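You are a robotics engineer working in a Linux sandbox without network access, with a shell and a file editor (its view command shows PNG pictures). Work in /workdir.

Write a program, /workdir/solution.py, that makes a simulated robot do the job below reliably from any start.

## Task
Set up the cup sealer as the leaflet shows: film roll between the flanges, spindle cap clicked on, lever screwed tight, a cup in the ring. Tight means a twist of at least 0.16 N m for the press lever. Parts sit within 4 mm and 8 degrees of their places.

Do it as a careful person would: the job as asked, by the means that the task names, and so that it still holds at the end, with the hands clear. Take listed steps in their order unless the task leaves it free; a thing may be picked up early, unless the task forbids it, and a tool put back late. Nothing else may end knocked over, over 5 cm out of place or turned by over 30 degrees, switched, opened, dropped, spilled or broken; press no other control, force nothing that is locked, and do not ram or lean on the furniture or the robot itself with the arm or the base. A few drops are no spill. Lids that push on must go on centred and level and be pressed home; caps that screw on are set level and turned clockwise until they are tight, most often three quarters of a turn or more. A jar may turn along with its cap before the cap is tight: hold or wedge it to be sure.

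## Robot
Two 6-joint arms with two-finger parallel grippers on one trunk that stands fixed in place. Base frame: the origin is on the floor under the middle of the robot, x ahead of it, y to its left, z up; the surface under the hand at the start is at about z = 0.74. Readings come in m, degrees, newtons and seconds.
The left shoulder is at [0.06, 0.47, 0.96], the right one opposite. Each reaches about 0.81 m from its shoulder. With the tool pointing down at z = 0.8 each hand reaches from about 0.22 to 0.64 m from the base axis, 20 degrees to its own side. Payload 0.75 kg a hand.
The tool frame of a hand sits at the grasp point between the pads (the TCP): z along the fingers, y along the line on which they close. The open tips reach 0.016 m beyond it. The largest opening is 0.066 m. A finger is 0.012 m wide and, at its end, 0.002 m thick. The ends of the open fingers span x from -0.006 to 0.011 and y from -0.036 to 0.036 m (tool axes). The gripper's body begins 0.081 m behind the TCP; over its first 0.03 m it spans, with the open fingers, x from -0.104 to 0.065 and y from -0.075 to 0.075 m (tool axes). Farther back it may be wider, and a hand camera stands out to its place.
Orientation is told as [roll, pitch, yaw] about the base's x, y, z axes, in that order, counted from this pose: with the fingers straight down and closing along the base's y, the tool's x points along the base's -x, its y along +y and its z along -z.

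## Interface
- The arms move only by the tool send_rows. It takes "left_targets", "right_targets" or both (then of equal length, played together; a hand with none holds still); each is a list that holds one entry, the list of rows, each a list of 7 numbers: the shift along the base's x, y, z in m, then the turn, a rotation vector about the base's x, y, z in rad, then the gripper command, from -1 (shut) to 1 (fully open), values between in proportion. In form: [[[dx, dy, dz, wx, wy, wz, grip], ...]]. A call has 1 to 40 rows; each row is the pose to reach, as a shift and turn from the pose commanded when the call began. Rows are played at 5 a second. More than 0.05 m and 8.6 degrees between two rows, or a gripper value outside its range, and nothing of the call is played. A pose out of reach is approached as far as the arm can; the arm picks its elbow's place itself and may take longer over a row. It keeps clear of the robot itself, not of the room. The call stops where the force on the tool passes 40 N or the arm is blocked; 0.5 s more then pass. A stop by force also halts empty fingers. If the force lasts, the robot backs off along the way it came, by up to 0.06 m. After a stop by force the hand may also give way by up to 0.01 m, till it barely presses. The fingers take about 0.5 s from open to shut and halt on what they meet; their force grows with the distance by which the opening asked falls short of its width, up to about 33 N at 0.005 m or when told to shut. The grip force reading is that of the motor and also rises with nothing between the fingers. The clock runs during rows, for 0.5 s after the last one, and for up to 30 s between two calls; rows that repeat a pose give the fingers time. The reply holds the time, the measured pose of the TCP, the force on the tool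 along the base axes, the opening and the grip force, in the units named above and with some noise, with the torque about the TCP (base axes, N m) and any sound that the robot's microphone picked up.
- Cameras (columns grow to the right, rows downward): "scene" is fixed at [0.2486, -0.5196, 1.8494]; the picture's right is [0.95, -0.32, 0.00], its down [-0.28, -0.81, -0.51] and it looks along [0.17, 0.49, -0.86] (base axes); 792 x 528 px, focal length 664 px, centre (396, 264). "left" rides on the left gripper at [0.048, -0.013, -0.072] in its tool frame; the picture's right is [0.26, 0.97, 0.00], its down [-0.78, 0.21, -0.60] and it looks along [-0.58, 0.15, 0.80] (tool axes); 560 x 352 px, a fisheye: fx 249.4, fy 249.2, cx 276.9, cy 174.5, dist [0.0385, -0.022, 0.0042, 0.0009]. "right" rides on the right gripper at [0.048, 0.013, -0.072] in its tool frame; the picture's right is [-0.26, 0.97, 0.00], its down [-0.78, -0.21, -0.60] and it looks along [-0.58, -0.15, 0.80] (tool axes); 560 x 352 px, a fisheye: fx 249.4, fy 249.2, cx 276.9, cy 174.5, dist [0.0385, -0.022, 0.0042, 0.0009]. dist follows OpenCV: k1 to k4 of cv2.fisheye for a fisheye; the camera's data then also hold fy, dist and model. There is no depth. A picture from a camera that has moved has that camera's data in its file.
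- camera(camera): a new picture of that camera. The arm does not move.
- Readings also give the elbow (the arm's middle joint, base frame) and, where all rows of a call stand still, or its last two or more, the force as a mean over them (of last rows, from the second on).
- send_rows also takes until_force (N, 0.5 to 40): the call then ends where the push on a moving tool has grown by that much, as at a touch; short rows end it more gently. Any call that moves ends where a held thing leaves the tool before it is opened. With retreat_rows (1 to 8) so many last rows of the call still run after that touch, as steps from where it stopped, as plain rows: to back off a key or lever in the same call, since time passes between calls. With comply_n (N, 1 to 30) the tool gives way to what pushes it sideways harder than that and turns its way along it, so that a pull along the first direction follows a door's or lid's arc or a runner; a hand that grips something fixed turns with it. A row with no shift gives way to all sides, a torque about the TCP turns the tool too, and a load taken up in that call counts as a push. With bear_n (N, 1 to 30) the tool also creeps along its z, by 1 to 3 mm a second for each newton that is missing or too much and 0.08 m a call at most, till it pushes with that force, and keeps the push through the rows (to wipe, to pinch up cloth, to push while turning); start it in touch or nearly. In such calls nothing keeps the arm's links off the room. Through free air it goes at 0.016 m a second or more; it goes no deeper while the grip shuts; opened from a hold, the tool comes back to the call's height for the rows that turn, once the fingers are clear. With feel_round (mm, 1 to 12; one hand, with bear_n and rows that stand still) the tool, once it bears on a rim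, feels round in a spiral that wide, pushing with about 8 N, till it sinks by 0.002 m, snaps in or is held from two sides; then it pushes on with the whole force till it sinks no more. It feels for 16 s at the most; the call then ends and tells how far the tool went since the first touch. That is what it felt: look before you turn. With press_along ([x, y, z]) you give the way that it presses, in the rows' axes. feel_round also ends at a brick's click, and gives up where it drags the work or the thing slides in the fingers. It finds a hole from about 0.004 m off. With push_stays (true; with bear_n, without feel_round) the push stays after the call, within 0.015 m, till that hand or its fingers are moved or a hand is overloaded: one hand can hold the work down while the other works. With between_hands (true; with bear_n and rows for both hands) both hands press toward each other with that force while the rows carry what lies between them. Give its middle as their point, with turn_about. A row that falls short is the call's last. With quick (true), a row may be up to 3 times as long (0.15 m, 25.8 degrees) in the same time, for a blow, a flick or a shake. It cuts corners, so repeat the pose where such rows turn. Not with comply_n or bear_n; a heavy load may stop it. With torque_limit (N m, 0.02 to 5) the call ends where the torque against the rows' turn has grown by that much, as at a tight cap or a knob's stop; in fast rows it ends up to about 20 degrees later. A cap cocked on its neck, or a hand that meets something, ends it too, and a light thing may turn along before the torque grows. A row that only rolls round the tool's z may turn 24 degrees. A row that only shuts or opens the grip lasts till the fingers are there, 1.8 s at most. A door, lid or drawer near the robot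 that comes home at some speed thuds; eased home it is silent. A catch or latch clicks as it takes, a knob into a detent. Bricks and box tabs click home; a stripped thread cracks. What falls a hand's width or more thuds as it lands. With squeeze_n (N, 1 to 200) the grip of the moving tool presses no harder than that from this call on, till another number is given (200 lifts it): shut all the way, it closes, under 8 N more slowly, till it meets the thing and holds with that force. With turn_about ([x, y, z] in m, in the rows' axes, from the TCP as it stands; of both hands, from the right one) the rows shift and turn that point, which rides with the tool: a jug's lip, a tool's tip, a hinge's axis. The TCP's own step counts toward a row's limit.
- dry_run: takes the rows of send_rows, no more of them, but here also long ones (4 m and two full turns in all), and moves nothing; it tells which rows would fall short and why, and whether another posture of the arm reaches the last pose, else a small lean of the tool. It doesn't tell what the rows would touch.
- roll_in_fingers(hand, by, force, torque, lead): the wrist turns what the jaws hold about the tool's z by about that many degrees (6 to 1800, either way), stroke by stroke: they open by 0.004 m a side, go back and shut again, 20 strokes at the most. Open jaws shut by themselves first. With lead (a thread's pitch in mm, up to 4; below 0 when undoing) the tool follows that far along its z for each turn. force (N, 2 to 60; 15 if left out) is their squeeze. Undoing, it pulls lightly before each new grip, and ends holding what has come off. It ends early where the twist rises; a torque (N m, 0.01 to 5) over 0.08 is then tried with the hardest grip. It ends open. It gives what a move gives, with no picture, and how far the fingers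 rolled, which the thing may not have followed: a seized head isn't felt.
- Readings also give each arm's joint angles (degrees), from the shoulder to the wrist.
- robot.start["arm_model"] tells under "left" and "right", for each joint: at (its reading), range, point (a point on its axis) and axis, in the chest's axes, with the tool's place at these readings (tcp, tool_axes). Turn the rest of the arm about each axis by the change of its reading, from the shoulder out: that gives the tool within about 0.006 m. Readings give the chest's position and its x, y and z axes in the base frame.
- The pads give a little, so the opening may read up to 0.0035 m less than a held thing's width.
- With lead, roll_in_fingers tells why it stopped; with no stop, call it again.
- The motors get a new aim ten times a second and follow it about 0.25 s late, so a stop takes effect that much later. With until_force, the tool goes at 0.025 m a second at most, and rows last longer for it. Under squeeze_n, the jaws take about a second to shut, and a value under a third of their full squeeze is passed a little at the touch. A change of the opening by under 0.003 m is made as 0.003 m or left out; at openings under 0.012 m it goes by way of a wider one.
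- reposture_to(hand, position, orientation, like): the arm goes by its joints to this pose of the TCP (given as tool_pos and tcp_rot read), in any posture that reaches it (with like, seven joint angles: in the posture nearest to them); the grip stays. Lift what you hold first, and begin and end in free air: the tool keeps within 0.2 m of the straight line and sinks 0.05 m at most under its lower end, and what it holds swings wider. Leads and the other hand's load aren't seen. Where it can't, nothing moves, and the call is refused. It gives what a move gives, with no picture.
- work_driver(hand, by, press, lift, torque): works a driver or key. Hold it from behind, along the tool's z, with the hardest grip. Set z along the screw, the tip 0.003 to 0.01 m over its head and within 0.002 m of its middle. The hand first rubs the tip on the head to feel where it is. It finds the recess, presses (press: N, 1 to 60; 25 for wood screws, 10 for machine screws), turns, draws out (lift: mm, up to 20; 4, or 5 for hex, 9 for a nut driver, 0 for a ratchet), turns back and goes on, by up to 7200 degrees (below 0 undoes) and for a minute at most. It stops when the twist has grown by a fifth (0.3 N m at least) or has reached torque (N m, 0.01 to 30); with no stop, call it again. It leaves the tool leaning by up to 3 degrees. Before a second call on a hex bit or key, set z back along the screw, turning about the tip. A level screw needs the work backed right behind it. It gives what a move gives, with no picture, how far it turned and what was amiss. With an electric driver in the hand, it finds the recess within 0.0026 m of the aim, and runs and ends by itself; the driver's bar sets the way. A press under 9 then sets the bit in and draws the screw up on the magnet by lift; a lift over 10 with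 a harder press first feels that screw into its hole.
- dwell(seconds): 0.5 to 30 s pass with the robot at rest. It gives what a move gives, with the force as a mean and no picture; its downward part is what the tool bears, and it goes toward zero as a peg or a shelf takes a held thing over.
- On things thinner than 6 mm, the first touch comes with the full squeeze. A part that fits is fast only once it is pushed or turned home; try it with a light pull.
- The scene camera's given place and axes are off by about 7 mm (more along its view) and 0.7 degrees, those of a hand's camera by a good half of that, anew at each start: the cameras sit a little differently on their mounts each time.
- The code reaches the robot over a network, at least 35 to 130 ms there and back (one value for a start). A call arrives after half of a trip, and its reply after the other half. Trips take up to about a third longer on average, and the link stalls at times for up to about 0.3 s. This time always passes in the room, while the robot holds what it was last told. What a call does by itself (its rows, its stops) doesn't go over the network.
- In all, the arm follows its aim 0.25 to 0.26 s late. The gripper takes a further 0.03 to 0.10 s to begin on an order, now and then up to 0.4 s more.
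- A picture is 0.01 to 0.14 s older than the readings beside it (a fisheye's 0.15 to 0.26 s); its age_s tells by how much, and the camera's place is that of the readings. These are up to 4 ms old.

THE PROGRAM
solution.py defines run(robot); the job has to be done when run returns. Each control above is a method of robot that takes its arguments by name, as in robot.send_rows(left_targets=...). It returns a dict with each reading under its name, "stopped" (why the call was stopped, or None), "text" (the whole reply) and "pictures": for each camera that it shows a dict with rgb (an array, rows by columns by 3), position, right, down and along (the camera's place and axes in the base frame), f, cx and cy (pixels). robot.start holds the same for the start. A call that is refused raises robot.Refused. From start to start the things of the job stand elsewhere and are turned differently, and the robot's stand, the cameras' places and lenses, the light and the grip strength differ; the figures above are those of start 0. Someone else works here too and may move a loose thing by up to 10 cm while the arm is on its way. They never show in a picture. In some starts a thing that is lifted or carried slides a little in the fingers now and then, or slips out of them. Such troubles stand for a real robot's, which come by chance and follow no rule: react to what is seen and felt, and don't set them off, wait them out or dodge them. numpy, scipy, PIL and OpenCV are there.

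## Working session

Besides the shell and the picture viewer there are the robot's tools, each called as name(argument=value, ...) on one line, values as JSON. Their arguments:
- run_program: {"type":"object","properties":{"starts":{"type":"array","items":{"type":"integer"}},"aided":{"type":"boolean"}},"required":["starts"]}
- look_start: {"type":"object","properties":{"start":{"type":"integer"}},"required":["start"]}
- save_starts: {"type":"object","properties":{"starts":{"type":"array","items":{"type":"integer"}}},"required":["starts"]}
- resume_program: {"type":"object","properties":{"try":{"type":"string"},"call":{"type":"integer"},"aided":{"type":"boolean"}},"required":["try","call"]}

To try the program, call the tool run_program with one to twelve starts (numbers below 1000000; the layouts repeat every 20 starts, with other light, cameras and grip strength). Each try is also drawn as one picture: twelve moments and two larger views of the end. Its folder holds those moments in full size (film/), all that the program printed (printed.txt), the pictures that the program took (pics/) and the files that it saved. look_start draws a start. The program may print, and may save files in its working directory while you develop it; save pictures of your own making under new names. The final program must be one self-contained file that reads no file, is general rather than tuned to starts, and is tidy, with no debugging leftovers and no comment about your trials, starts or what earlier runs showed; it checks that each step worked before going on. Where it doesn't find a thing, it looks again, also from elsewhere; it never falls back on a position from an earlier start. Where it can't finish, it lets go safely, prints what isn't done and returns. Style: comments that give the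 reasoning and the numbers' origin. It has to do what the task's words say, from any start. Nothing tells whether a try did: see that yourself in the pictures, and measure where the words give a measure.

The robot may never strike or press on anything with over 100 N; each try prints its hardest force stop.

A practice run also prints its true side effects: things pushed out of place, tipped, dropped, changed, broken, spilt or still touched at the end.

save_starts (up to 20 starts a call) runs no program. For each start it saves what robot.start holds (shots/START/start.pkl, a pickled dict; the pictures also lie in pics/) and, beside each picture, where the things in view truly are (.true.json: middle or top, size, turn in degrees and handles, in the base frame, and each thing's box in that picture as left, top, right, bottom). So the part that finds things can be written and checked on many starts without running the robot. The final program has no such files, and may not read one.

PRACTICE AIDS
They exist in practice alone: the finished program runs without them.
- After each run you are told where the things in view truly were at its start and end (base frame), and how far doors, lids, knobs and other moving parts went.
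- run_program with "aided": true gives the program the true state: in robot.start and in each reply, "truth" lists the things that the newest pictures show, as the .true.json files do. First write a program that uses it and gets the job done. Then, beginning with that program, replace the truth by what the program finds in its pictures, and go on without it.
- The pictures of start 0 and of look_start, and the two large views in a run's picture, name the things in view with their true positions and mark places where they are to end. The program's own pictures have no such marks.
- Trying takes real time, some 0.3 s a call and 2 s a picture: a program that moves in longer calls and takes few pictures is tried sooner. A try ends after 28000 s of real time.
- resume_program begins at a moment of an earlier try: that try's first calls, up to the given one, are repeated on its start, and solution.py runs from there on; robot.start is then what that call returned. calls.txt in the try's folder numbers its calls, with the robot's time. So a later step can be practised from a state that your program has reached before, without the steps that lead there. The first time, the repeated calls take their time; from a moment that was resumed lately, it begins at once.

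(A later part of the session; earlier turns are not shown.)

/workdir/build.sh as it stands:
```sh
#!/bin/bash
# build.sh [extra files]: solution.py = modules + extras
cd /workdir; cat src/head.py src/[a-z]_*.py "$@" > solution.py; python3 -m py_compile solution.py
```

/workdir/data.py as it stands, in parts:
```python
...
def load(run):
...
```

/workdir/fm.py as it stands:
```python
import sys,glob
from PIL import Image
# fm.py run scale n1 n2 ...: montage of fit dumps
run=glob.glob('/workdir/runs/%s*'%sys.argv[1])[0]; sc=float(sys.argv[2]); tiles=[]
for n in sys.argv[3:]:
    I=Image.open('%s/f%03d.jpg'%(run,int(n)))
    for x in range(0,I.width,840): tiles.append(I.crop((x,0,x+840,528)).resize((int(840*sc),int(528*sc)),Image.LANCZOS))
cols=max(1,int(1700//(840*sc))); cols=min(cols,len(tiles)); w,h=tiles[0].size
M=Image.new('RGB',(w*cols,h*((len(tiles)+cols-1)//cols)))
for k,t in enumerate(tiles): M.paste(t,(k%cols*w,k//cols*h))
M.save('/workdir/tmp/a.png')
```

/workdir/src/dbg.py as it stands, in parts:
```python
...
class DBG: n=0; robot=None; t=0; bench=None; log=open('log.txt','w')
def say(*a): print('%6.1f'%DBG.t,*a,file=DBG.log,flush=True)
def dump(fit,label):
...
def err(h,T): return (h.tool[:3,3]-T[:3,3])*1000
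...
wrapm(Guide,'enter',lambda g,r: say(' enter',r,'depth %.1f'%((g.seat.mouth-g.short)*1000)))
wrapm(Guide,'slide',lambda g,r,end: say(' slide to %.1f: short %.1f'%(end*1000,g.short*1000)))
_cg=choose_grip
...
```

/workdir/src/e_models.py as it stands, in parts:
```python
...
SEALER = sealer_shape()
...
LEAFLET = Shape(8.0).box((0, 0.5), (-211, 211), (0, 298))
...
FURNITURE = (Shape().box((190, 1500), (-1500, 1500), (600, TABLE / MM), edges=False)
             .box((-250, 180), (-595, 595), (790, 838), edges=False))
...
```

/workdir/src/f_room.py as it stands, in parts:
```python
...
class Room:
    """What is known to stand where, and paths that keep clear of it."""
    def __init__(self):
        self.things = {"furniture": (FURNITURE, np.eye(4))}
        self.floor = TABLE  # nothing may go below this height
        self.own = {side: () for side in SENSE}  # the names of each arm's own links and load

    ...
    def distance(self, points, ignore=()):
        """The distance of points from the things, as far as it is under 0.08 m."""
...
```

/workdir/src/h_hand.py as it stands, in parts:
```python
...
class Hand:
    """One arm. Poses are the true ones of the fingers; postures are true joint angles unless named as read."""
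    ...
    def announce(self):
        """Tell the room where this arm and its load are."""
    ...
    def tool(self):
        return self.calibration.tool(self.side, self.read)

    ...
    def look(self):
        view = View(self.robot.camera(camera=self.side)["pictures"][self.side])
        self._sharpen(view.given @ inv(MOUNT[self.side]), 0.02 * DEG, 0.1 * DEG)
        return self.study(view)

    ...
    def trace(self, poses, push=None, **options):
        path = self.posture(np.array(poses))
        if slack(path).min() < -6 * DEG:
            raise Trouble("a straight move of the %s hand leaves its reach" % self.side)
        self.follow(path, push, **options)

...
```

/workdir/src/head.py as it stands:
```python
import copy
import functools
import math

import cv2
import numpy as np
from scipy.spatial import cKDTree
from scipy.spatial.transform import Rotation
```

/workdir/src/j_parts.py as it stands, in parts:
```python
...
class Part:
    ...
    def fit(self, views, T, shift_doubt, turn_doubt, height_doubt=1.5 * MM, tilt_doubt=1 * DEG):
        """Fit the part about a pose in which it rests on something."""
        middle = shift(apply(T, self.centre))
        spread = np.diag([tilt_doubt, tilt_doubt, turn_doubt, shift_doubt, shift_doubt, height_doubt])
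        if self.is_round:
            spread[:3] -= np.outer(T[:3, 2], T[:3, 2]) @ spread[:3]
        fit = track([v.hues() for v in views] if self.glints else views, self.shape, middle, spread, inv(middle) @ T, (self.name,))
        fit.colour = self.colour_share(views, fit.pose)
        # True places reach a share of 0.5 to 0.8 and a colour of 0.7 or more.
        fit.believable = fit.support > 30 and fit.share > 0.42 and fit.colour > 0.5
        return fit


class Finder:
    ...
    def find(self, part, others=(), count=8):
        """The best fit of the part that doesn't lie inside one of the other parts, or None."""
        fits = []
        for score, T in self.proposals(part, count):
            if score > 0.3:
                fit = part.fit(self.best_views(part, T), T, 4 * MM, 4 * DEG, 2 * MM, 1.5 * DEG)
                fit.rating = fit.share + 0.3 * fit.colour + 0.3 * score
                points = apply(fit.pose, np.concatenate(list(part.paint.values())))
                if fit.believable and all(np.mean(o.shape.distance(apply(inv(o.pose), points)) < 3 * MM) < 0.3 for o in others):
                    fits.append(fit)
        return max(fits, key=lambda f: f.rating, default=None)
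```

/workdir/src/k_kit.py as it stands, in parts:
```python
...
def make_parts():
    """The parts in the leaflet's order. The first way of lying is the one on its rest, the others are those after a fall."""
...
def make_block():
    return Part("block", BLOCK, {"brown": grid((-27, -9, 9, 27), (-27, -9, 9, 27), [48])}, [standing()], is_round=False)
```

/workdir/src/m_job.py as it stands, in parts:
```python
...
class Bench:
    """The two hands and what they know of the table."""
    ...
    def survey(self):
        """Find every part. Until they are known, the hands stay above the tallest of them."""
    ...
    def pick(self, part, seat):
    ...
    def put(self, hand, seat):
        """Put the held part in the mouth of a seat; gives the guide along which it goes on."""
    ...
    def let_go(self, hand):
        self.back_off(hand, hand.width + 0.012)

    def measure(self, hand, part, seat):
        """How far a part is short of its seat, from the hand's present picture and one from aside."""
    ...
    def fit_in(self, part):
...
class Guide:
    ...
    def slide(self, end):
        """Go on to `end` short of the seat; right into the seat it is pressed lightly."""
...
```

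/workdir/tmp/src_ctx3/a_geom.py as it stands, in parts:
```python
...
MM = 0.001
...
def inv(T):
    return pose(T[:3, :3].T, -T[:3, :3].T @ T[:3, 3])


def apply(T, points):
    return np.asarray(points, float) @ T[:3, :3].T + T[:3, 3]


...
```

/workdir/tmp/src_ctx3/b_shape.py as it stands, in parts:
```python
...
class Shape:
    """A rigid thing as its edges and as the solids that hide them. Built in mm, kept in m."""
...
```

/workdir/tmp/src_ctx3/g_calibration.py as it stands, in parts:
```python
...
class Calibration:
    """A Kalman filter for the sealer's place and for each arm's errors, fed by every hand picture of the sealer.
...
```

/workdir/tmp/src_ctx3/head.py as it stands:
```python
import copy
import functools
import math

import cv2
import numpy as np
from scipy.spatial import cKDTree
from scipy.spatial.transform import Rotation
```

```bash
cd /workdir && cat runs/015_start1/log.txt | cut -c1-190
```

```text
 115.9 choose inner flange 1.14 right 0 p [-29.7  19.4   2. ] z [1.  0.1 0. ]
 141.3   travel l [ -0. -24.  96.  -0. 108.  -0.] err [-0.4 -0.5 -0.1  0.1  0.3 -0.4]
 148.5   travel r [  31.   39.   68.   -1.   74. -116.] err [ 0.1 -0.1  0.1  0.2  0.2 -0.2]
 148.5   fit f001 fit<close_fit share 0.72 support 91 z [-0.3 -0.1  0.   0.4 -0.4 -0.1] sealer 0.76/241
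 148.5 choose inner flange 1.14 right 0 p [-21.3  28.4   2. ] z [ 1.  -0.3  0. ]
 157.9   travel r [ 39.  21. 100. -10.  46.  27.] err [ 0.   0.4 -0.1 -0.2 -0.3  0. ]
 157.9   fit f002 fit<close_fit share 0.76 support 188 z [ 0.2  0.1  0.1 -0.1  0.   0. ] sealer 0.76/241 0.82/71
 160.5   line r err [-1.1 -0.9 -1.7] F [-3.2 -2.5 -1.4] q [ 38.  25. 100.  -9.  42.  26.]
 163.4   settle 0.4 [ 0.  -0.3 -0.6]
 166.0   line r err [2.1 1.8 2.5] F [-0.8 -1.  -0.7] q [ 37.  30.  99. -11.  38.  27.]
 167.4   settle 1.0 [0.5 0.6 0.6]
 169.3   grip 3.1 force 33.2
 172.5   line r err [ 1.3  0.3 -0.4] F [ 4.4  3.  -0.9] q [37. 23. 97. -9. 47. 25.]
 172.5   fit f003 check_hold<pick share 0.75 support 31 z [-0.5 -0.1 -0.  -0.4 -0.2  0.2] sealer 0.78/79
 177.0   travel r [ 51.  26.  72. -51.  55.  71.] err [-0.1 -0.5  0.3  0.2 -0.1 -0.4]
 183.9   travel l [33. 29. 55. 52. 57. 50.] err [ 0.4 -0.4  0.3 -0.1 -0.3  0.6]
 189.5   travel l [16. 40. 59. 97. 69. 97.] err [-0.1  0.1  0.4 -0.2  0.2 -0.4]
 189.5   fit f004 check_hold<watch share 0.70 support 202 z [ 0.9 -0.1  0.4  0.5  0.8 -0.8] sealer 0.73/85 0.69/273 0.68/302
 197.0   travel l [ -0. -24.  96.  -0. 108.  -0.] err [-0.2 -0.   0.1  0.3 -0.4 -0.3]
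 199.4   line r err [-0.9 -0.3  3. ] F [-0.6 -1.9 -0.6] q [ 52.  28.  67. -50.  56.  69.]
 201.2   settle 0.5 [-0.2  0.  -0.2]
 204.3   line r err [-0.7 -0.6  0.9] F [-1.5 -2.3 -2.9] q [ 53.  31.  62. -49.  58.  68.]
 204.3  enter True depth 9.4
 208.0   line r err [-0.4 -0.8  1.1] F [2.6 4.7 0.8] q [ 56.  45.  38. -46.  67.  62.]
 208.0  slide to 120.0: short 120.9
 209.4   grip 16.1 force 0.1
 212.3   line r err [ 0.1  0.2 -6.8] F [5.8 8.6 3.7] q [ 60.  37.  47. -47.  70.  66.]
 217.2   travel r [ 46.  38.  30.  -5.  67. 132.] err [ 0.1  0.  -1.  -0.2  1.  -0.3]
 217.2   fit f005 fit<measure share 0.77 support 164 z [ 0.2 -0.   0.2  0.1  0.2 -0.4] sealer 0.72/166 0.72/348
 217.2 slide inner flange 0.89 to 0 left 0 p [-39.8  23.    2. ] z [ 0.9 -0.5  0. ]
 228.6   travel r [  0. -24.  96.   0. 108.   0.] err [-0.2 -0.2  0.3  0.1 -0.2 -0.4]
 238.5   travel l [ 66.  38.  53. -68.  68.  81.] err [ 0.1  0.3 -1.1  0.3  0.1 -0.1]
 238.5   fit f006 fit<close_fit share 0.76 support 243 z [ 0.   0.  -0.   0.1 -0.1 -0.1] sealer 0.72/166 0.72/348 0.74/204
 241.1   line l err [-1.4 -1.3  2.3] F [ 3.  -6.6  1.3] q [ 63.  41.  48. -67.  66.  79.]
 244.0   settle 0.6 [-1.6 -0.2  1. ]
 246.9   line l err [-1.5 -0.5  3.4] F [ 2.5 -5.2  1.8] q [ 61.  46.  42. -66.  64.  76.]
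 249.1   settle 1.2 [-0.3 -0.3 -1. ]
 251.0   grip 2.7 force 33.0
 256.0   line l err [ 0.2 -0.8 -0.6] F [ 2.5 -7.4  0. ] q [ 53.  21.  85. -77.  50.  94.]
 256.0  slide to 0.0: short 0.8
 257.4   grip 15.8 force 0.0
 260.4   line l err [ 1.4  0.1 -5.4] F [ 3.4 -4.5  0.5] q [ 58.  15.  92. -77.  56.  95.]
 265.9   travel l [ 38.  14.  71.  -3.  48. 135.] err [ 0.  -0.1 -0.1  0.3  0.5 -0.2]
 265.9   fit f007 fit<measure share 0.72 support 130 z [ 0.1  0.  -0.1  0.1 -0.   0.1] sealer 0.78/130 0.67/309
 265.9 choose film roll 0.98 right 0 p [-2.  0.  0.] z [ 1. -0.  0.]
 274.5   travel l [ -0. -24.  96.  -0. 108.  -0.] err [-0.1 -0.2 -0.   0.1 -0.2 -0. ]
 280.9   travel r [ 51.  13. 115.   2.  51.  37.] err [ 0.1  0.5  0.  -0.  -0.1  0.2]
 280.9   fit f008 fit<close_fit share 0.83 support 78 z [ 0.1  0.1  0.1  0.9 -0.5  0.5] sealer 0.75/88
 280.9 choose film roll 0.98 right 0 p [-2.  0.  0.] z [ 1. -0.  0.]
 288.9   travel r [ 46.  19. 110.   1.  51. -75.] err [ 0.1 -0.3  0.1  0.3  0.1 -0.3]
 288.9   fit f009 fit<close_fit share 0.81 support 176 z [-0.4 -0.2 -0.1 -0.1 -0.1  0.2] sealer 0.75/88 0.76/189
 291.5   line r err [ 0.8 -0.6 -0.4] F [ 1.4  1.4 -1.2] q [ 47.  23. 111.  -0.  47. -74.]
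 291.5   settle 1.1 [ 0.8 -0.6 -0.4]
 294.1   line r err [ 0.2 -0.2  0.5] F [-1.9 -1.9 -1.2] q [ 47.  26. 112.  -0.  42. -73.]
 294.1   settle 0.6 [ 0.2 -0.2  0.5]
 296.0   grip 56.6 force 33.0
 299.3   line r err [1.2 0.7 1.7] F [ 1.9  1.7 -4.2] q [ 47.  19. 110.  -0.  52. -73.]
 299.3   fit f010 check_hold<pick share 0.77 support 81 z [-0.   0.2  0.  -0.4  0.1 -0.3] sealer 0.74/109
 304.4   travel r [ 44.  22.  80. -59.  44. -15.] err [ 0.  -0.5  0.6 -0.5 -0.3  0.7]
 312.1   travel l [ 43.  24.  57.   3.  54. -46.] err [ 0.3  0.4 -0.7 -0.2  0.6  0.3]
 318.4   travel l [  15.   37.   34.   46.   76. -138.] err [-0.1 -0.7  0.9  0.2 -0.5 -0.5]
 318.4   fit f011 check_hold<watch share 0.75 support 178 z [-0.  -0.1 -0.1  0.   0.7 -0.3] sealer 0.69/60 0.68/170 0.68/171
 326.5   travel l [ -0. -24.  96.  -0. 108.  -0.] err [ 0.   0.2 -0.3  0.1 -0.   0.2]
 328.9   line r err [-0.   0.8  6.5] F [ 0.1  0.9 -1.7] q [ 46.  24.  75. -57.  47. -16.]
 333.0   settle 0.6 [ 0.5 -2.   0.4]
 336.0   line r err [-0.2 -2.3  1.3] F [-4.4 -7.  -7.1] q [ 47.  27.  72. -57.  49. -16.]
 336.0  enter True depth 7.7
 340.6   line r err [ 0.4 -3.2  1. ] F [-2.2 -5.5 -5.9] q [ 53.  47.  37. -51.  63. -26.]
 348.4   wiggle 0.002 3.0 [-0.5  2.6  1.2] F [ -3.  -11.8 -10.2]
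 348.4  slide to 60.0: short 57.4
 349.9   grip 66.0 force 0.0
 352.9   line r err [  1.    1.9 -11. ] F [ 5.7 10.4  3.8] q [ 58.  39.  46. -53.  66. -22.]
 358.5   travel r [  36.   27.   43.    2.   71. -100.] err [ 0.  -0.4  0.3 -0.1  0.2  0.2]
 358.5   fit f012 fit<measure share 0.79 support 205 z [-0.2 -0.  -0.2  0.5 -0.1 -0.7] sealer 0.70/125 0.71/144
 358.5 slide film roll 0.96 to 0 left 0 p [-2.   0.  15.3] z [ 1.  -0.  -0.2]
 367.4   travel r [  0. -24.  96.   0. 108.   0.] err [ 0.   0.1 -0.2  0.1 -0.2  0.1]
 375.8   travel l [ 56.  32.  58. -51.  51. -20.] err [ 0.2 -0.3  0.8 -0.2  0.1  0.2]
 375.8   fit f013 fit<close_fit share 0.77 support 322 z [ 0.1  0.   0.1 -0.1 -0.1  0.1] sealer 0.70/125 0.71/144 -
 378.4   line l err [ 0.8  0.8 -1.3] F [-4.1  7.4 -3.2] q [ 54.  38.  51. -49.  51. -23.]
 378.4   settle 1.3 [ 0.8  0.8 -1.3]
 381.1   line l err [-0.2  0.8  2.2] F [-4.3  6.7 -2.8] q [ 53.  43.  44. -47.  51. -26.]
 382.5   settle 1.0 [ 0.1 -0.9 -0.4]
 384.3   grip 56.6 force 33.4
 387.7   line l err [-0.4 -1.   0.4] F [ 3.9 -6.7 -1.8] q [ 49.  31.  65. -52.  42. -20.]
 387.7  slide to 0.0: short 1.0
 389.2   grip 66.0 force 0.1
 392.0   line l err [ 2.8 -2.1 -4.9] F [ 2.8 -2.8  0.8] q [ 53.  23.  74. -54.  45. -16.]
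 400.1   travel l [ 43.  29.  44.   0.  64. 123.] err [ 0.   0.2 -0.2 -0.  -0.1 -0.1]
 400.1   fit f014 fit<measure share 0.77 support 168 z [ 0.1 -0.   0.2  0.3  0.3 -0.3] sealer - 0.68/222
 400.1 choose outer flange 1.09 right 1 p [-7.4  1.3 16.7] z [ 0.9 -0.2 -0.3]
 409.3   travel l [ -0. -24.  96.  -0. 108.  -0.] err [ 0.1 -0.1 -0.3  0.1  0.1  0.2]
 415.0   travel r [23. 25. 93.  9. 58. 19.] err [-0.1  0.4 -0.4 -0.1  0.1 -0.3]
 415.0   fit f015 fit<close_fit share 0.74 support 91 z [ 0.8  0.3 -0.2  0.2 -0.6 -0.3] sealer -
 415.0 choose outer flange 1.09 right 1 p [-7.5  0.  16.7] z [ 0.9 -0.  -0.3]
 423.2   travel r [  12.   36.   81.   25.   68. -106.] err [ 0.  -0.2  0.1 -0.2  0.1  0.4]
 423.2   fit f016 fit<close_fit share 0.71 support 225 z [-0.2 -0.1 -0.  -0.1 -0.1  1. ] sealer - 0.73/200
 425.8   line r err [ 0.2  0.9 -0.8] F [ 1.5  1.1 -0.7] q [  14.   38.   83.   26.   64. -106.]
 425.8   settle 0.7 [ 0.2  0.9 -0.8]
 428.5   line r err [-1.7  1.2 -0. ] F [ 3.6  0.6 -0.5] q [  15.   41.   84.   27.   60. -107.]
 429.9   settle 0.7 [-0.4  0.5 -0.1]
 431.7   grip 35.7 force 33.1
 434.9   line r err [-0.3 -0.  -2.8] F [ 3.   0.2 -1.7] q [  15.   35.   82.   25.   67. -103.]
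 434.9   fit f017 check_hold<pick share 0.71 support 159 z [ 0.   0.   0.  -0.3  0.  -0.2] sealer 0.68/52
 439.6   travel r [ 40.  22.  75. -22.  33. -47.] err [-0.2  0.1 -0.4  0.6 -0.  -0.6]
 445.9   travel l [48. 11. 73.  3. 52.  4.] err [-0.1  0.5 -0.6  0.1  0.5 -0.2]
 453.1   travel l [  43.   26.   53.   -0.   45. -127.] err [ 0.1 -0.5  0.7  0.3 -0.4 -0.4]
 453.1   fit f018 check_hold<watch share 0.69 support 282 z [-0.  -0.   0.4  0.2  0.9 -0.1] sealer 0.68/56 0.70/193 0.62/90
 461.7   travel l [ -0. -24.  96.  -0. 108.  -0.] err [ 0.1 -0.1 -0.1 -0.4 -0.2  0. ]
 464.1   line r err [-1.8 -0.6  5.2] F [-4.7 -3.8 -2.6] q [ 42.  25.  70. -23.  36. -45.]
 468.6   settle 1.0 [-0.3 -1.5  0.6]
 471.6   line r err [-0.2 -1.9  0.4] F [-2.  -1.1 -2.2] q [ 43.  27.  67. -24.  37. -44.]
 471.6  enter True depth 8.1
 474.3   line r err [ 0.7 -0.   0.7] F [ 3.9 -0.1  2.9] q [ 45.  32.  58. -25.  41. -43.]
 474.3  slide to 0.0: short 0.0
 475.7   grip 48.7 force 0.1
 478.7   line r err [-0.2  1.4 -5.1] F [ 1.7  1.2 -1.1] q [ 48.  22.  70. -27.  42. -39.]
 486.2   travel r [  36.   35.   35.    8.   68. -164.] err [ 0.2 -0.3  1.4 -0.2 -0.5  0. ]
 486.2   fit f019 fit<measure share 0.72 support 225 z [ 0.1  0.  -0.4 -0.1 -1.2 -0.5] sealer 0.54/59 0.70/312
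 486.2 slide outer flange 1.11 to 0 right 1 p [-6.8  1.2 18. ] z [ 0.9 -0.2 -0.5]
 493.8   travel r [ 40.  21.  67.   1.  44. -60.] err [-0.2  0.1 -0.1  0.   0.3 -0.1]
 493.8   fit f020 fit<close_fit share 0.72 support 351 z [-0.   0.  -0.  -0.1 -0.1  0.1] sealer 0.54/59 0.70/312 0.60/76
 496.5   line r err [ 0.4 -0.3  2.8] F [2.3 1.8 1.8] q [ 40.  26.  62.   0.  43. -60.]
 499.4   settle 0.5 [-0.8 -0.9  0.6]
 502.2   line r err [0.3 0.6 2.1] F [2.2 1.8 0.4] q [ 40.  32.  57.  -0.  43. -59.]
 503.6   settle 0.9 [0.  0.4 0.8]
 505.4   grip 36.9 force 33.1
 507.0   line r err [1.  0.3 0.8] F [6.6 1.9 1.7] q [ 40.  32.  56.   2.  44. -61.]
 507.0  slide to 0.0: short -0.3
 508.4   grip 48.8 force 0.2
 511.5   line r err [ 1.7 -1.4 -3.8] F [-0.3 -0.4 -1.9] q [ 40.  22.  66.   2.  44. -61.]
 518.2   travel r [ 53.  27.  57. -29.  60.  63.] err [ 0.1  0.  -0.2 -0.   0.2  0. ]
 518.2   fit f021 fit<measure share 0.71 support 201 z [-0.1  0.  -0.  -0.3 -0.  -0.6] sealer 0.59/82 0.70/77
 518.2 choose cap 1.06 right 0 p [-3.8  0.   8.8] z [ 0.8 -0.   0.6]
 524.8   travel r [35. 42. 81. -3. 96. 80.] err [-0.1 -0.4  0.3 -0.   0.   0. ]
 524.8   fit f022 fit<close_fit share 0.80 support 64 z [ 0.9 -0.4  0.   0.2 -0.8 -0.1] sealer -
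 524.8 choose cap 1.07 right 0 p [-4.8 -0.9 11.1] z [1.  0.2 0.2]
 533.0   travel r [ 14.  12. 125.  21.  47. -69.] err [-0.1  0.  -0.1  0.2 -0.1 -0. ]
 533.0   fit f023 fit<close_fit share 0.73 support 108 z [ 1.  -0.4  0.2  0.3  0.5  0.6] sealer - 0.71/143
 535.8   line r err [-0.1 -0.3 -3.3] F [ 4.5  1.4 -2. ] q [ 14.  17. 126.  26.  41. -75.]
 535.8   settle 1.4 [-0.1 -0.3 -3.3]
 538.4   line r err [-1.4  0.1 -1.2] F [-1.3  0.  -1.5] q [ 16.  21. 127.  29.  36. -77.]
 541.3   settle 1.2 [ 0.4 -0.3 -1. ]
 543.1   grip 36.5 force 32.9
 546.3   line r err [-0.   0.2  0.8] F [ 0.1 -0.4 -1.2] q [ 16.  11. 126.  23.  46. -69.]
 546.3   fit f024 check_hold<pick share 0.77 support 56 z [-0.1 -1.  -0.8 -1.3 -0.3 -0.4] sealer 0.74/66
 552.4   travel r [ 45.  28.  65. -36.  49. -33.] err [ 0.1 -0.5  0.8 -0.1 -0.3  0.3]
 558.7   travel l [48. 11. 73.  3. 52.  4.] err [-0.  -0.1  0.6  0.1  0.   0.2]
 565.2   travel l [  43.   33.   38.   -3.   60. -111.] err [-0.2 -0.4  0.5  0.  -0.3 -0.1]
 565.2   fit f025 check_hold<watch share 0.65 support 93 z [-0.   0.1  0.1  0.1  0.4  0.1] sealer 0.65/68 0.68/183 -
 573.5   travel l [ -0. -24.  96.  -0. 108.  -0.] err [ 0.3  0.4 -0.8  0.   0.3  0.2]
 576.0   line r err [0.8 1.  0.7] F [ 0.2 -0.2 -1.6] q [ 46.  31.  59. -36.  52. -33.]
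 577.5   settle 0.8 [ 0.8  1.  -0.1]
 580.5   line r err [ 0.6 -2.7  0.6] F [3.4 0.9 0.8] q [ 47.  34.  55. -36.  54. -33.]
 580.5  enter True depth 7.3
 582.6   line r err [ 2.3 -1.1  0. ] F [ -3.6 -11.1  -3.1] q [ 48.  36.  52. -35.  55. -34.]
 582.6  slide to 0.0: short 1.1
 584.0   grip 49.5 force 0.0
 586.9   line r err [-0.9  1.8 -3.8] F [-0.6 -2.6 -1.7] q [ 51.  27.  59. -37.  58. -31.]
 592.5   travel r [ 27.  23.  64.  30.  56. -98.] err [-0.   0.   0.1  0.2 -0.2 -0.2]
 592.5   fit f026 fit<measure share 0.74 support 106 z [ 0.7 -0.  -0.2 -0.7 -0.6 -0. ] sealer 0.69/93 0.73/181
 592.5 slide cap 1.13 to 0 right 0 p [-4.8 -0.9 11.1] z [1.  0.2 0.2]
 598.6   travel r [ 50.  23.  65. -35.  53. -31.] err [ 0.  -0.4  0.8 -0.2 -0.4  0.5]
 598.6   fit f027 fit<close_fit share 0.73 support 159 z [ 0.2  0.  -0.1  0.1  0.  -0. ] sealer 0.69/93 0.73/181 0.70/80
 601.4   line r err [ 0.2  0.2 -0. ] F [-4.3 -4.8 -3.1] q [ 48.  28.  62. -34.  51. -32.]
 601.4   settle 0.2 [ 0.2  0.2 -0. ]
 604.0   line r err [0.9 0.5 1.6] F [-2.8 -3.  -1.7] q [ 47.  33.  56. -33.  50. -34.]
 607.5   settle 3.0 [0.5 0.1 2.9]
 609.3   grip 36.9 force 32.9
 611.0   line r err [ 2.2 -2.2  1.4] F [4.3 0.2 1.2] q [ 47.  34.  55. -34.  52. -36.]
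 611.0  slide to 0.0: short 2.2
 612.4   grip 48.8 force 0.0
 615.2   line r err [ 1.   2.  -2.2] F [ 0.7  0.3 -1. ] q [ 50.  25.  63. -35.  54. -33.]
 621.6   travel r [  36.   37.   28.    2.   77. -148.] err [ 0.   0.6 -0.4 -0.1  0.4  0.1]
 621.6   fit f028 fit<measure share 0.69 support 98 z [ 0.8 -0.  -1.1 -0.7 -0.5 -0.5] sealer 0.70/82 0.69/305
 621.6 slide cap 1.13 to 0 right 0 p [-4.9  0.  11.1] z [ 1.  -0.   0.2]
 630.0   travel r [ 53.  22.  75. -56.  48. -11.] err [ 0.  -0.6  0.4  0.1 -0.2 -0. ]
 630.0   fit f029 fit<close_fit share 0.70 support 151 z [ 0.4 -0.  -0.6 -0.   0.   0.1] sealer 0.70/82 0.69/305 0.71/69
 632.7   line r err [ 0.4 -1.   2.3] F [2.7 3.  0.3] q [ 51.  26.  70. -55.  47. -11.]
 634.2   settle 0.5 [-0.6 -0.1  0.8]
 637.0   line r err [ 0.2 -0.9  0.8] F [-0.7 -1.7 -0.9] q [ 49.  31.  65. -54.  45. -13.]
 637.0   settle 1.2 [ 0.2 -0.9  0.8]
 638.8   grip 36.6 force 32.9
 640.4   line r err [ 1.6 -1.3  0.4] F [-3.8 -9.1  0.4] q [ 49.  31.  66. -52.  43. -20.]
 640.4  slide to 0.0: short 1.3
 641.8   grip 48.6 force 0.1
 644.6   line r err [-0.1  0.9 -1.9] F [ 0.7  2.1 -1.3] q [ 53.  22.  75. -54.  46. -17.]
 650.5   travel r [ 26.  23.  64.  30.  56. -98.] err [-0.1 -0.1  0.1  0.1 -0.1 -0.3]
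 650.5   fit f030 fit<measure share 0.75 support 97 z [ 1.6 -0.  -2.  -0.6 -0.3 -0.2] sealer 0.70/89 0.73/182
```

View /workdir/runs/015_start1/film.png

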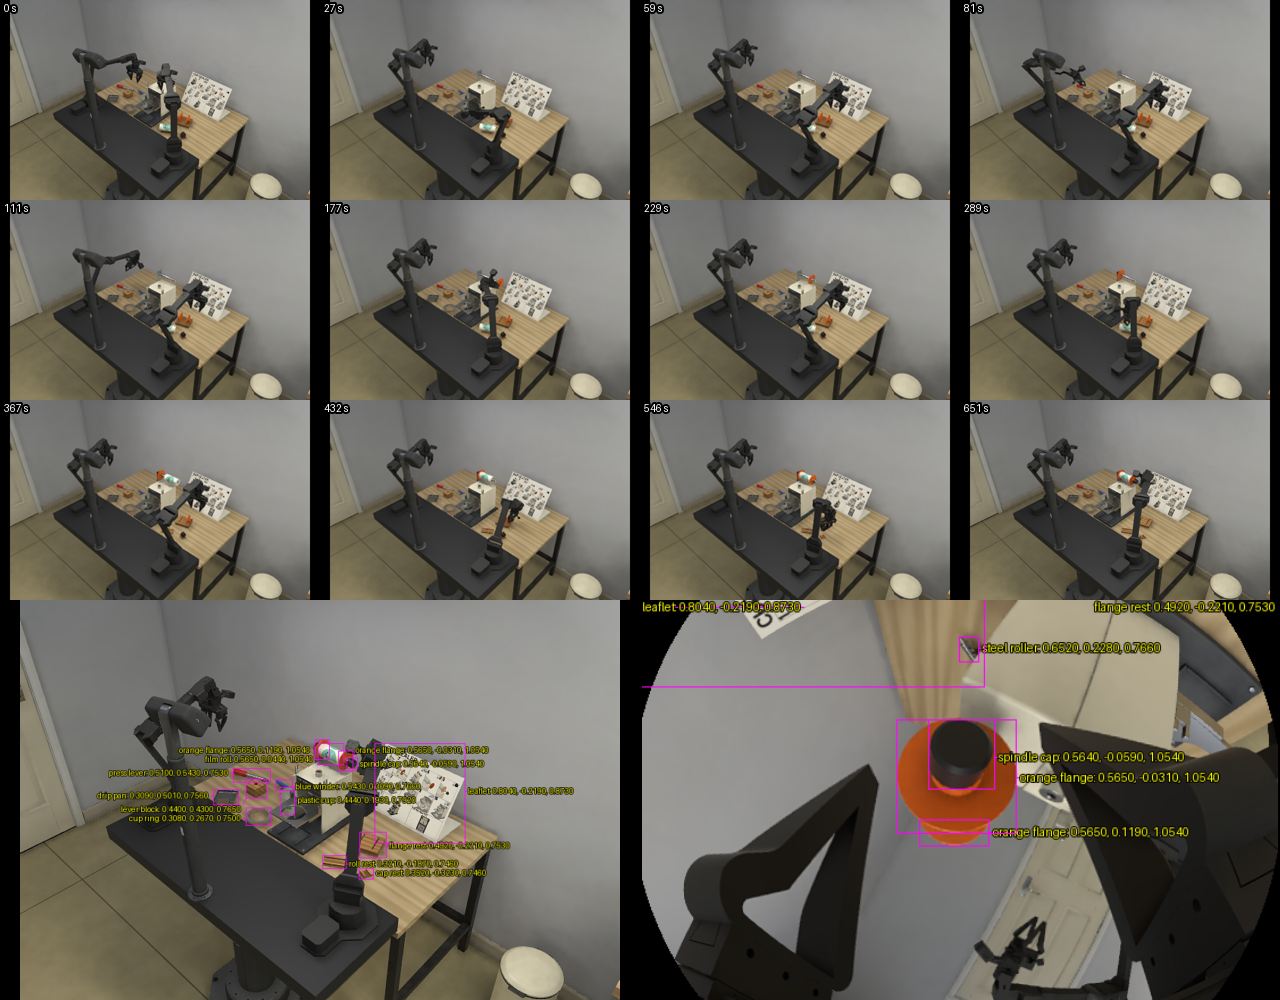

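```bash
cd /workdir && python3 fm.py 015 0.67 26 28 30 && grep -n -i "sound\|click\|heard" runs/015_start1/calls.txt | head; tail -5 runs/015_start1/calls.txt | cut -c1-300; ls runs/015_start1 | head -50
```

```text
216 641.8 s send_rows
217 644.6 s send_rows
218 644.8 s camera
219 650.5 s send_rows
220 650.6 s camera
calls.txt
f001.jpg
f002.jpg
f003.jpg
f004.jpg
f005.jpg
f006.jpg
f007.jpg
f008.jpg
f009.jpg
f010.jpg
f011.jpg
f012.jpg
f013.jpg
f014.jpg
f015.jpg
f016.jpg
f017.jpg
f018.jpg
f019.jpg
f020.jpg
f021.jpg
f022.jpg
f023.jpg
f024.jpg
f025.jpg
f026.jpg
f027.jpg
f028.jpg
f029.jpg
f030.jpg
film
film.png
log.txt
pics
printed.txt
solution.py
```

View /workdir/tmp/a.png

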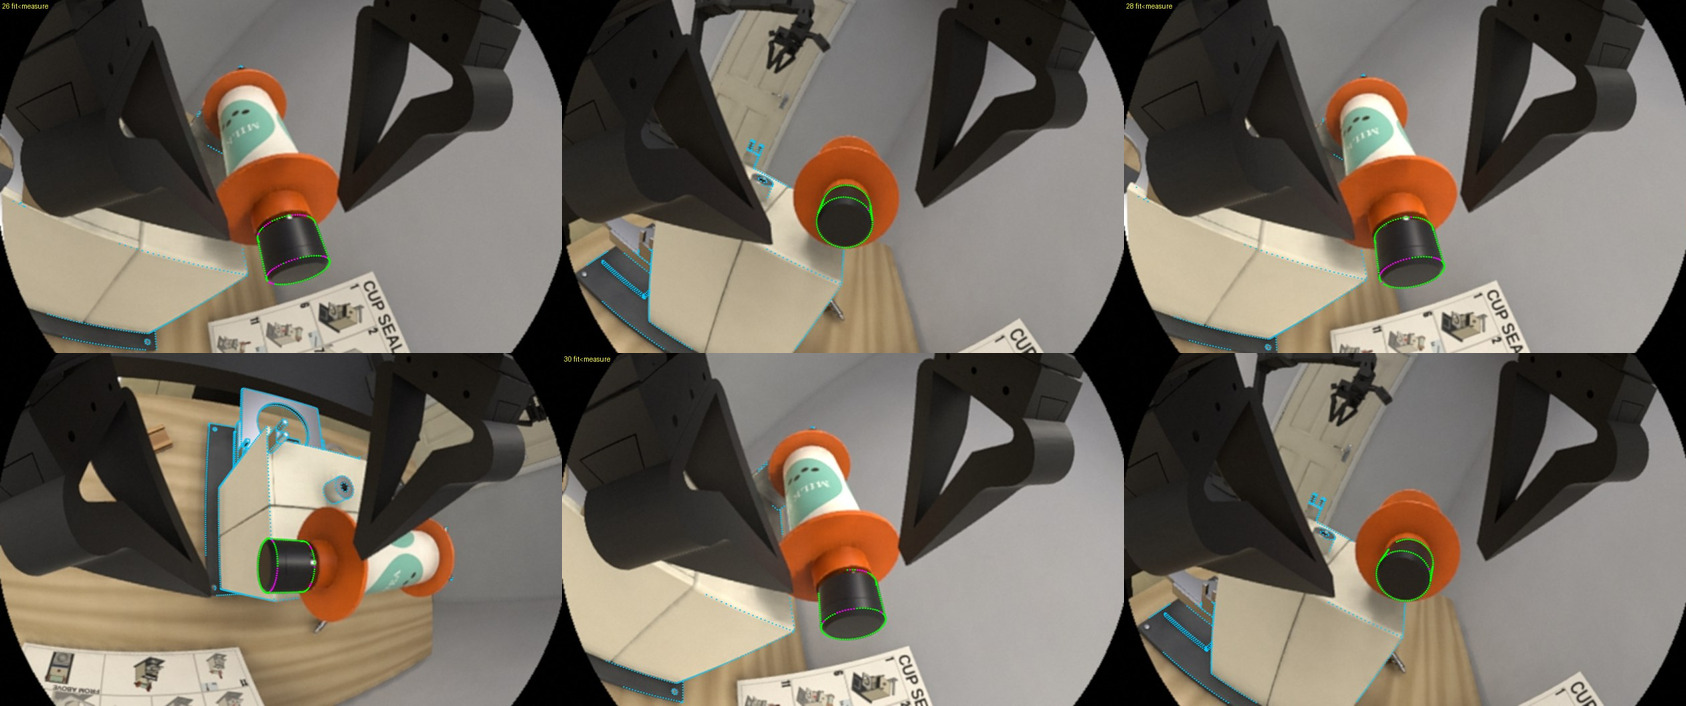

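```bash
cd /workdir && cat >> src/dbg.py <<'E'

class Counter:
    def __init__(s,r,n=0): s.r=r; s.n=n; s.start=r.start; s.Refused=r.Refused
    def __getattr__(s,k):
        f=getattr(s.r,k)
        def g(**a):
            s.n+=1; return f(**a)
        return g
def snap(b,name):
    H={h.side:dict(mount=h.mount,wood=h.wood,command=h.command,grip=h.grip,width=h.width,held=h.held and h.held.name,fr=vars(h.friction),reply={k:v for k,v in h.reply.items() if k!='pictures'}) for h in b.hands}
    st=dict(n=b.robot.n,cal=vars(b.calibration),H=H,parts={p.name:(p.pose,p.in_hand) for p in b.parts+[b.block]},things={k:(vars(s),T) for k,(s,T) in b.room.things.items()})
    pickle.dump(st,open('%s.pkl'%name.replace(' ','_'),'wb')); say('SNAP',name,'call',b.robot.n)
def restore(robot,path):
    import glob
    st=pickle.load(open(glob.glob('/workdir/runs/'+path+'.pkl')[0],'rb'))
    b=Bench.__new__(Bench); b.robot=Counter(robot,st['n']); b.robot.start=st['H']['left']['reply']; b.room=Room(); b.calibration=Calibration(0,0,0); vars(b.calibration).update(st['cal'])
    b.parts,b.block=make_parts(),make_block(); P={p.name:p for p in b.parts+[b.block]}
    for k,(pose_,ih) in st['parts'].items(): P[k].pose,P[k].in_hand=pose_,ih
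    for k,(v,T) in st['things'].items():
        s=Shape.__new__(Shape); vars(s).update(v); b.room.things[k]=({'sealer':SEALER,'leaflet':LEAFLET,'furniture':FURNITURE}.get(k) or (P[k].shape if k in P else s),T)
    b.hands=[Hand(b.robot,side,b.room,b.calibration) for side in ('right','left')]
    for h,o in (b.hands,b.hands[::-1]):
        d=st['H'][h.side]; h.other=o; h.mount,h.wood,h.command,h.grip,h.width=d['mount'],d['wood'],d['command'],d['grip'],d['width']; h.held=P.get(d['held']); vars(h.friction).update(d['fr']); h.announce()
    DBG.on=True; b.P=P
    return b
def fresh(robot):
    b=Bench(Counter(robot)); b.survey(); DBG.on=True; snap(b,'survey'); b.P={p.name:p for p in b.parts}; return b
E
cat > src/try1.py <<'E'
def run(robot):
    b=fresh(robot)
    try:
        for p in b.parts[:3]: b.fit_in(p); snap(b,p.name)
        p=b.parts[3]; h=b.pick(p,p.seat); g=b.put(h,p.seat); g.slide(0.0); snap(b,'capon')
        for F in (6,9,12,15,18,21,24,27):
            T=g.tool(0); h.trace([T]*6,push=g.way*F)
            say('press',F,'short %.1f'%(g.short*1000),err(h,T),h.force,[k for k in h.reply if not k.startswith(('left','right'))])
            if 'click' in h.reply['text']: print(h.reply['text']); break
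        h.trace([T]*6,push=g.way*0)
        b.let_go(h); b.measure(h,p,p.seat); snap(b,'cap')
        for p in b.parts[4:6]: b.fit_in(p); snap(b,p.name)
    except Exception:
        print(traceback.format_exc()[-900:])
E
./build.sh src/dbg.py src/try1.py
```

```text
(no output)
```

run_program(starts=[2])

```text
start 2: the program ran to its end; ended at 275 s after 84 calls; force stops 0; side effects: none; picture: runs/016_start2/film.png
truly, at the start (base frame, m): orange flange middle [0.53, -0.248, 0.788], turned 118.0 degrees; orange flange middle [0.569, -0.321, 0.788], turned 118.0 degrees; film roll middle [0.325, -0.262, 0.776], turned 142.0 degrees; steel roller middle [0.633, 0.25, 0.766], turned 74.0 degrees; blue winder middle [0.575, 0.229, 0.767], turned 1.0 degrees; drip pan middle [0.358, 0.479, 0.756], turned -41.0 degrees; cup ring middle [0.333, 0.187, 0.75], turned -101.0 degrees; plastic cup middle [0.48, 0.22, 0.792], turned -90.0 degrees; spindle cap middle [0.434, -0.428, 0.768], turned -72.0 degrees; press lever middle [0.54, 0.325, 0.753], turned 163.0 degrees; roll rest middle [0.325, -0.262, 0.746], turned -129.0 degrees
truly, at the end (base frame, m): orange flange middle [0.615, 0.009, 1.055], turned -179.0 degrees; orange flange middle [0.569, -0.322, 0.788], turned 118.0 degrees; film roll middle [0.325, -0.262, 0.776], turned 142.0 degrees; drip pan middle [0.358, 0.479, 0.756], turned -41.0 degrees; cup ring middle [0.333, 0.187, 0.75], turned -101.0 degrees; plastic cup middle [0.48, 0.22, 0.792], turned -90.0 degrees; spindle cap middle [0.434, -0.428, 0.768], turned -72.0 degrees; press lever middle [0.54, 0.325, 0.753], turned 163.0 degrees; flange rest middle [0.549, -0.285, 0.753], turned -62.0 degrees; cap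 rest middle [0.434, -0.428, 0.746], turned -72.0 degrees
   inner flange: short 116.4 aside 0.4 tilt 2.0
   inner flange: short 59.9 aside 0.3 tilt 1.3
Traceback (most recent call last):
  File "solution.py", line 2004, in run
    for p in b.parts[:3]: b.fit_in(p); snap(b,p.name)
                          ~~~~~~~~^^^
  File "solution.py", line 1857, in fit_in
    self.take(hand, part, grips, in_part, views)
    ~~~~~~~~~^^^^^^^^^^^^^^^^^^^^^^^^^^^^^^^^^^^
  File "solution.py", line 1749, in take
    tool = self.close_fit(hand, part, views + [hand.look()]) @ in_part
           ~~~~~~~~~~~~~~^^^^^^^^^^^^^^^^^^^^^^^^^^^^^^^^^^^
  File "solution.py", line 1738, in close_fit
    raise Trouble("the %s is not where it was" % part.name)
<run_path>.Trouble: the inner flange is not where it was
```

```bash
cd /workdir; grep -v "travel\|fit f\|  line\|  settle" runs/016_start2/log.txt | cut -c1-190
```

```text
 123.5 SNAP survey call 41
 123.5 choose inner flange 1.15 right 0 p [-16.5  30.2   2. ] z [ 1.  -0.2  0. ]
 159.2 choose inner flange 1.15 right 0 p [-25.8  22.7   2. ] z [1.  0.2 0. ]
 174.1   grip 3.2 force 30.0
 212.3  enter True depth 8.7
 215.8  slide to 114.0: short 116.2
 217.2   grip 16.1 force 0.1
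 225.6 slide inner flange 0.49 to 60 right 0 p [-41.9   9.    2. ] z [ 0.9 -0.4  0. ]
 242.3   grip 3.2 force 29.5
 245.6  slide to 60.0: short 59.7
 247.1   grip 16.1 force 0.0
 255.3 slide inner flange 1.01 to 0 left 0 p [-45.2   3.    2. ] z [ 0.9 -0.5  0. ]
```

```bash
cd /workdir && tail -12 runs/016_start2/log.txt | cut -c1-190; python3 fm.py 016 0.67 7 8
```

```text
 240.4   settle 1.2 [-1.   0.3 -0.5]
 242.3   grip 3.2 force 29.5
 245.6   line r err [-0.6  0.3  1.3] F [ 3.5  5.5 -0.3] q [ 56.  48.  47. -87.  57.  93.]
 245.6  slide to 60.0: short 59.7
 247.1   grip 16.1 force 0.0
 249.9   line r err [ 0.5  0.4 -4.3] F [4.4 6.7 0.6] q [ 62.  40.  62. -90.  62. 101.]
 255.3   travel r [ 47.  33.  48. -14.  45. 114.] err [-0.  -0.2 -0.3 -0.1  0.3 -0.2]
 255.3   fit f007 fit<measure share 0.75 support 194 z [ 0.4 -0.   0.1  0.2 -0.1 -0.5] sealer 0.76/144 0.71/367
 255.3 slide inner flange 1.01 to 0 left 0 p [-45.2   3.    2. ] z [ 0.9 -0.5  0. ]
 264.8   travel r [  0. -24.  96.   0. 108.   0.] err [ 0.2 -0.2  0.2 -0.1 -0.4  0. ]
 275.0   travel l [ 62.  42.  61. -97.  63. 103.] err [ 0.1 -0.4 -0.   0.1 -0.2  0.3]
 275.0   fit f008 fit<close_fit share 0.75 support 282 z [ 0.   0.  -0.  -0.1  0.1  0. ] sealer 0.76/144 0.71/367 0.75/138
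```

View /workdir/tmp/a.png

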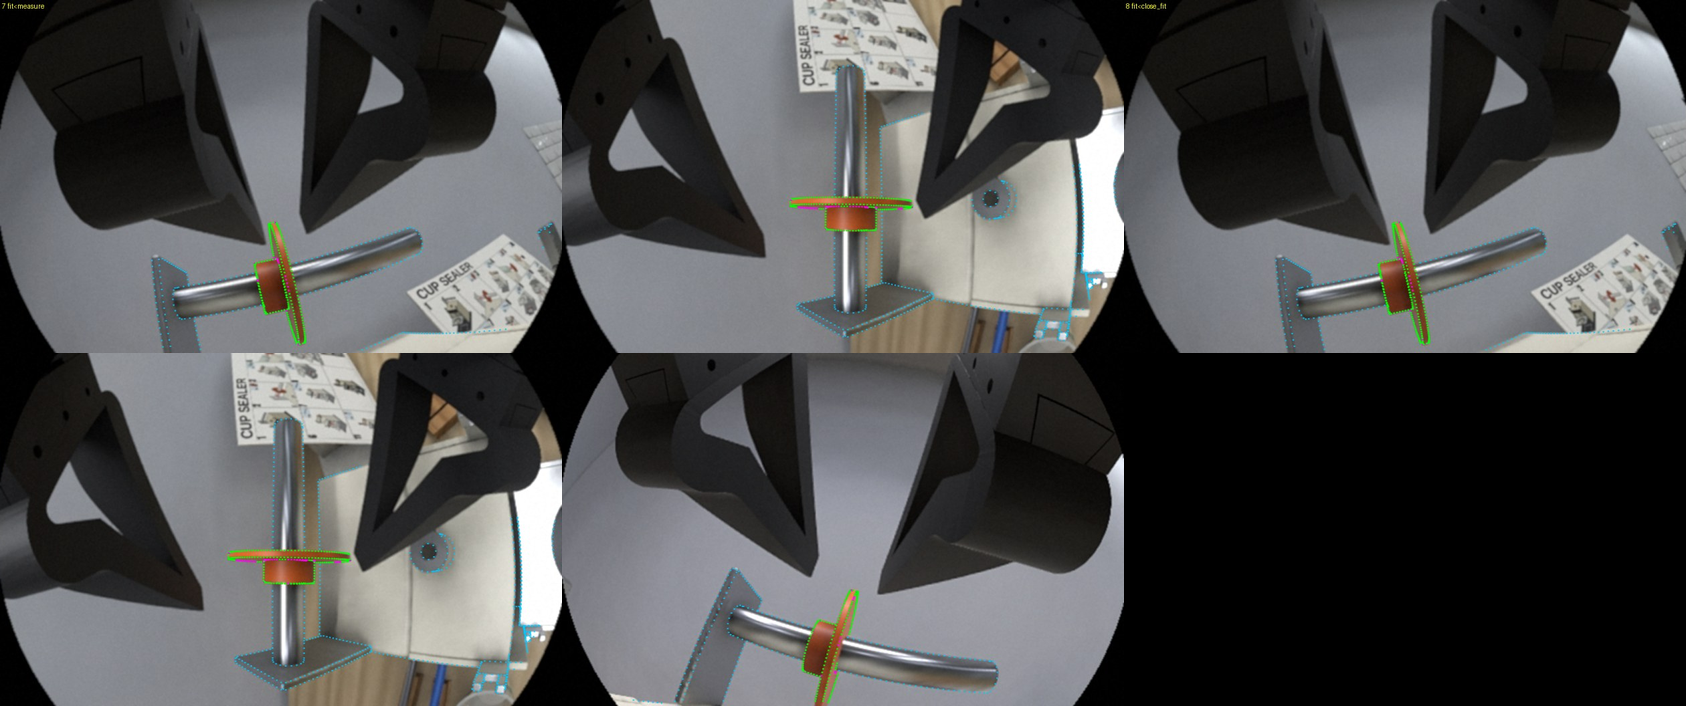

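```bash
cd /workdir && python3 - <<'E'
p='src/j_parts.py'; s=open(p).read()
s=s.replace('''        # True places reach a share of 0.5 to 0.8 and a colour of 0.7 or more.
        fit.believable = fit.support > 30 and fit.share > 0.42 and fit.colour > 0.5
''','''        # True places reach a share of 0.5 to 0.8, and a colour of 0.7 or more unless they are seen edge-on.
        fit.believable = fit.support > 30 and fit.share > 0.42 and (fit.colour > 0.5 or fit.share > 0.6)
''')
s=s.replace('''                if fit.believable and all(np.mean(o.shape.distance(apply(inv(o.pose), points)) < 3 * MM) < 0.3 for o in others):
''','''                apart_from_others = all(np.mean(o.shape.distance(apply(inv(o.pose), points)) < 3 * MM) < 0.3 for o in others)
                if fit.believable and fit.colour > 0.5 and apart_from_others:
''')
open(p,'w').write(s)
p='src/try1.py'; s=open(p).read()
s=s.replace("b=fresh(robot)","b=restore(robot,'016*/survey')")
open(p,'w').write(s)
E
./build.sh src/dbg.py src/try1.py
```

```text
(no output)
```

resume_program(try="016_start2", call=41)

```text
start 2: the program ran to its end; ended at 680 s after 197 calls; force stops 0; side effects: sealer guide is still touched; picture: runs/017_start2/film.png
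truly, at the start (base frame, m): orange flange middle [0.53, -0.248, 0.788], turned 118.0 degrees; orange flange middle [0.569, -0.321, 0.788], turned 118.0 degrees; film roll middle [0.325, -0.262, 0.776], turned 142.0 degrees; steel roller middle [0.633, 0.25, 0.766], turned 74.0 degrees; blue winder middle [0.575, 0.229, 0.767], turned 1.0 degrees; drip pan middle [0.358, 0.479, 0.756], turned -41.0 degrees; cup ring middle [0.333, 0.187, 0.75], turned -101.0 degrees; plastic cup middle [0.48, 0.22, 0.792], turned -90.0 degrees; spindle cap middle [0.434, -0.428, 0.768], turned -72.0 degrees; press lever middle [0.54, 0.325, 0.753], turned 163.0 degrees; roll rest middle [0.325, -0.262, 0.746], turned -129.0 degrees
truly, at the end (base frame, m): orange flange middle [0.615, 0.069, 1.054], turned 180.0 degrees; orange flange middle [0.615, -0.081, 1.054], turned -1.0 degrees; film roll middle [0.615, -0.006, 1.054], turned 0.0 degrees; steel roller middle [0.633, 0.25, 0.827], turned 6.0 degrees; blue winder middle [0.575, 0.229, 0.767], turned 1.0 degrees; drip pan middle [0.358, 0.479, 0.756], turned -41.0 degrees; cup ring middle [0.333, 0.187, 0.75], turned -101.0 degrees; plastic cup middle [0.48, 0.22, 0.792], turned -90.0 degrees; spindle cap middle [0.615, -0.106, 1.055], turned 0.0 degrees; press lever middle [0.54, 0.325, 0.753], turned 163.0 degrees; roller rest middle [0.633, 0.25, 0.75], turned -96.0 degrees; winder rest middle [0.574, 0.256, 0.75], turned -88.0 degrees; lever block middle [0.49, 0.38, 0.765], turned -90.0 degrees; cap rest middle [0.432, -0.428, 0.746], turned -73.0 degrees
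   inner flange: short 114.4 aside 0.1 tilt 0.7
   inner flange: short 61.3 aside 0.2 tilt 1.5
   inner flange: short 0.8 aside 0.5 tilt 0.4
   film roll: short 60.3 aside 0.9 tilt 0.2
   film roll: short 9.2 aside 0.3 tilt 0.5
   film roll: short 3.0 aside 0.5 tilt 0.4
   film roll: short 0.2 aside 0.6 tilt 0.7
   outer flange: short 0.1 aside 1.1 tilt 0.7
   cap: short -0.9 aside 1.0 tilt 3.2
Traceback (most recent call last):
  File "solution.py", line 2013, in run
    for p in b.parts[4:6]: b.fit_in(p); snap(b,p.name)
                           ~~~~~~~~^^^
  File "solution.py", line 1848, in fit_in
    guide = self.put(hand, part.seat)
  File "solution.py", line 1819, in put
    hand.travel(hand.posture(guide.tool(seat.mouth + RUN_UP)))
    ~~~~~~~~~~~^^^^^^^^^^^^^^^^^^^^^^^^^^^^^^^^^^^^^^^^^^^^^^^
  File "solution.py", line 1953, in g
    r=f(self,*a,**k)
  File "solution.py", line 1114, in travel
    corners = self.room.route(self.side, self.q, goal, self.balls())
  File "solution.py", line 852, in route
    raise NoPath("no free path for the %s arm" % side)
<run_path>.NoPath: no free path for the left arm
```

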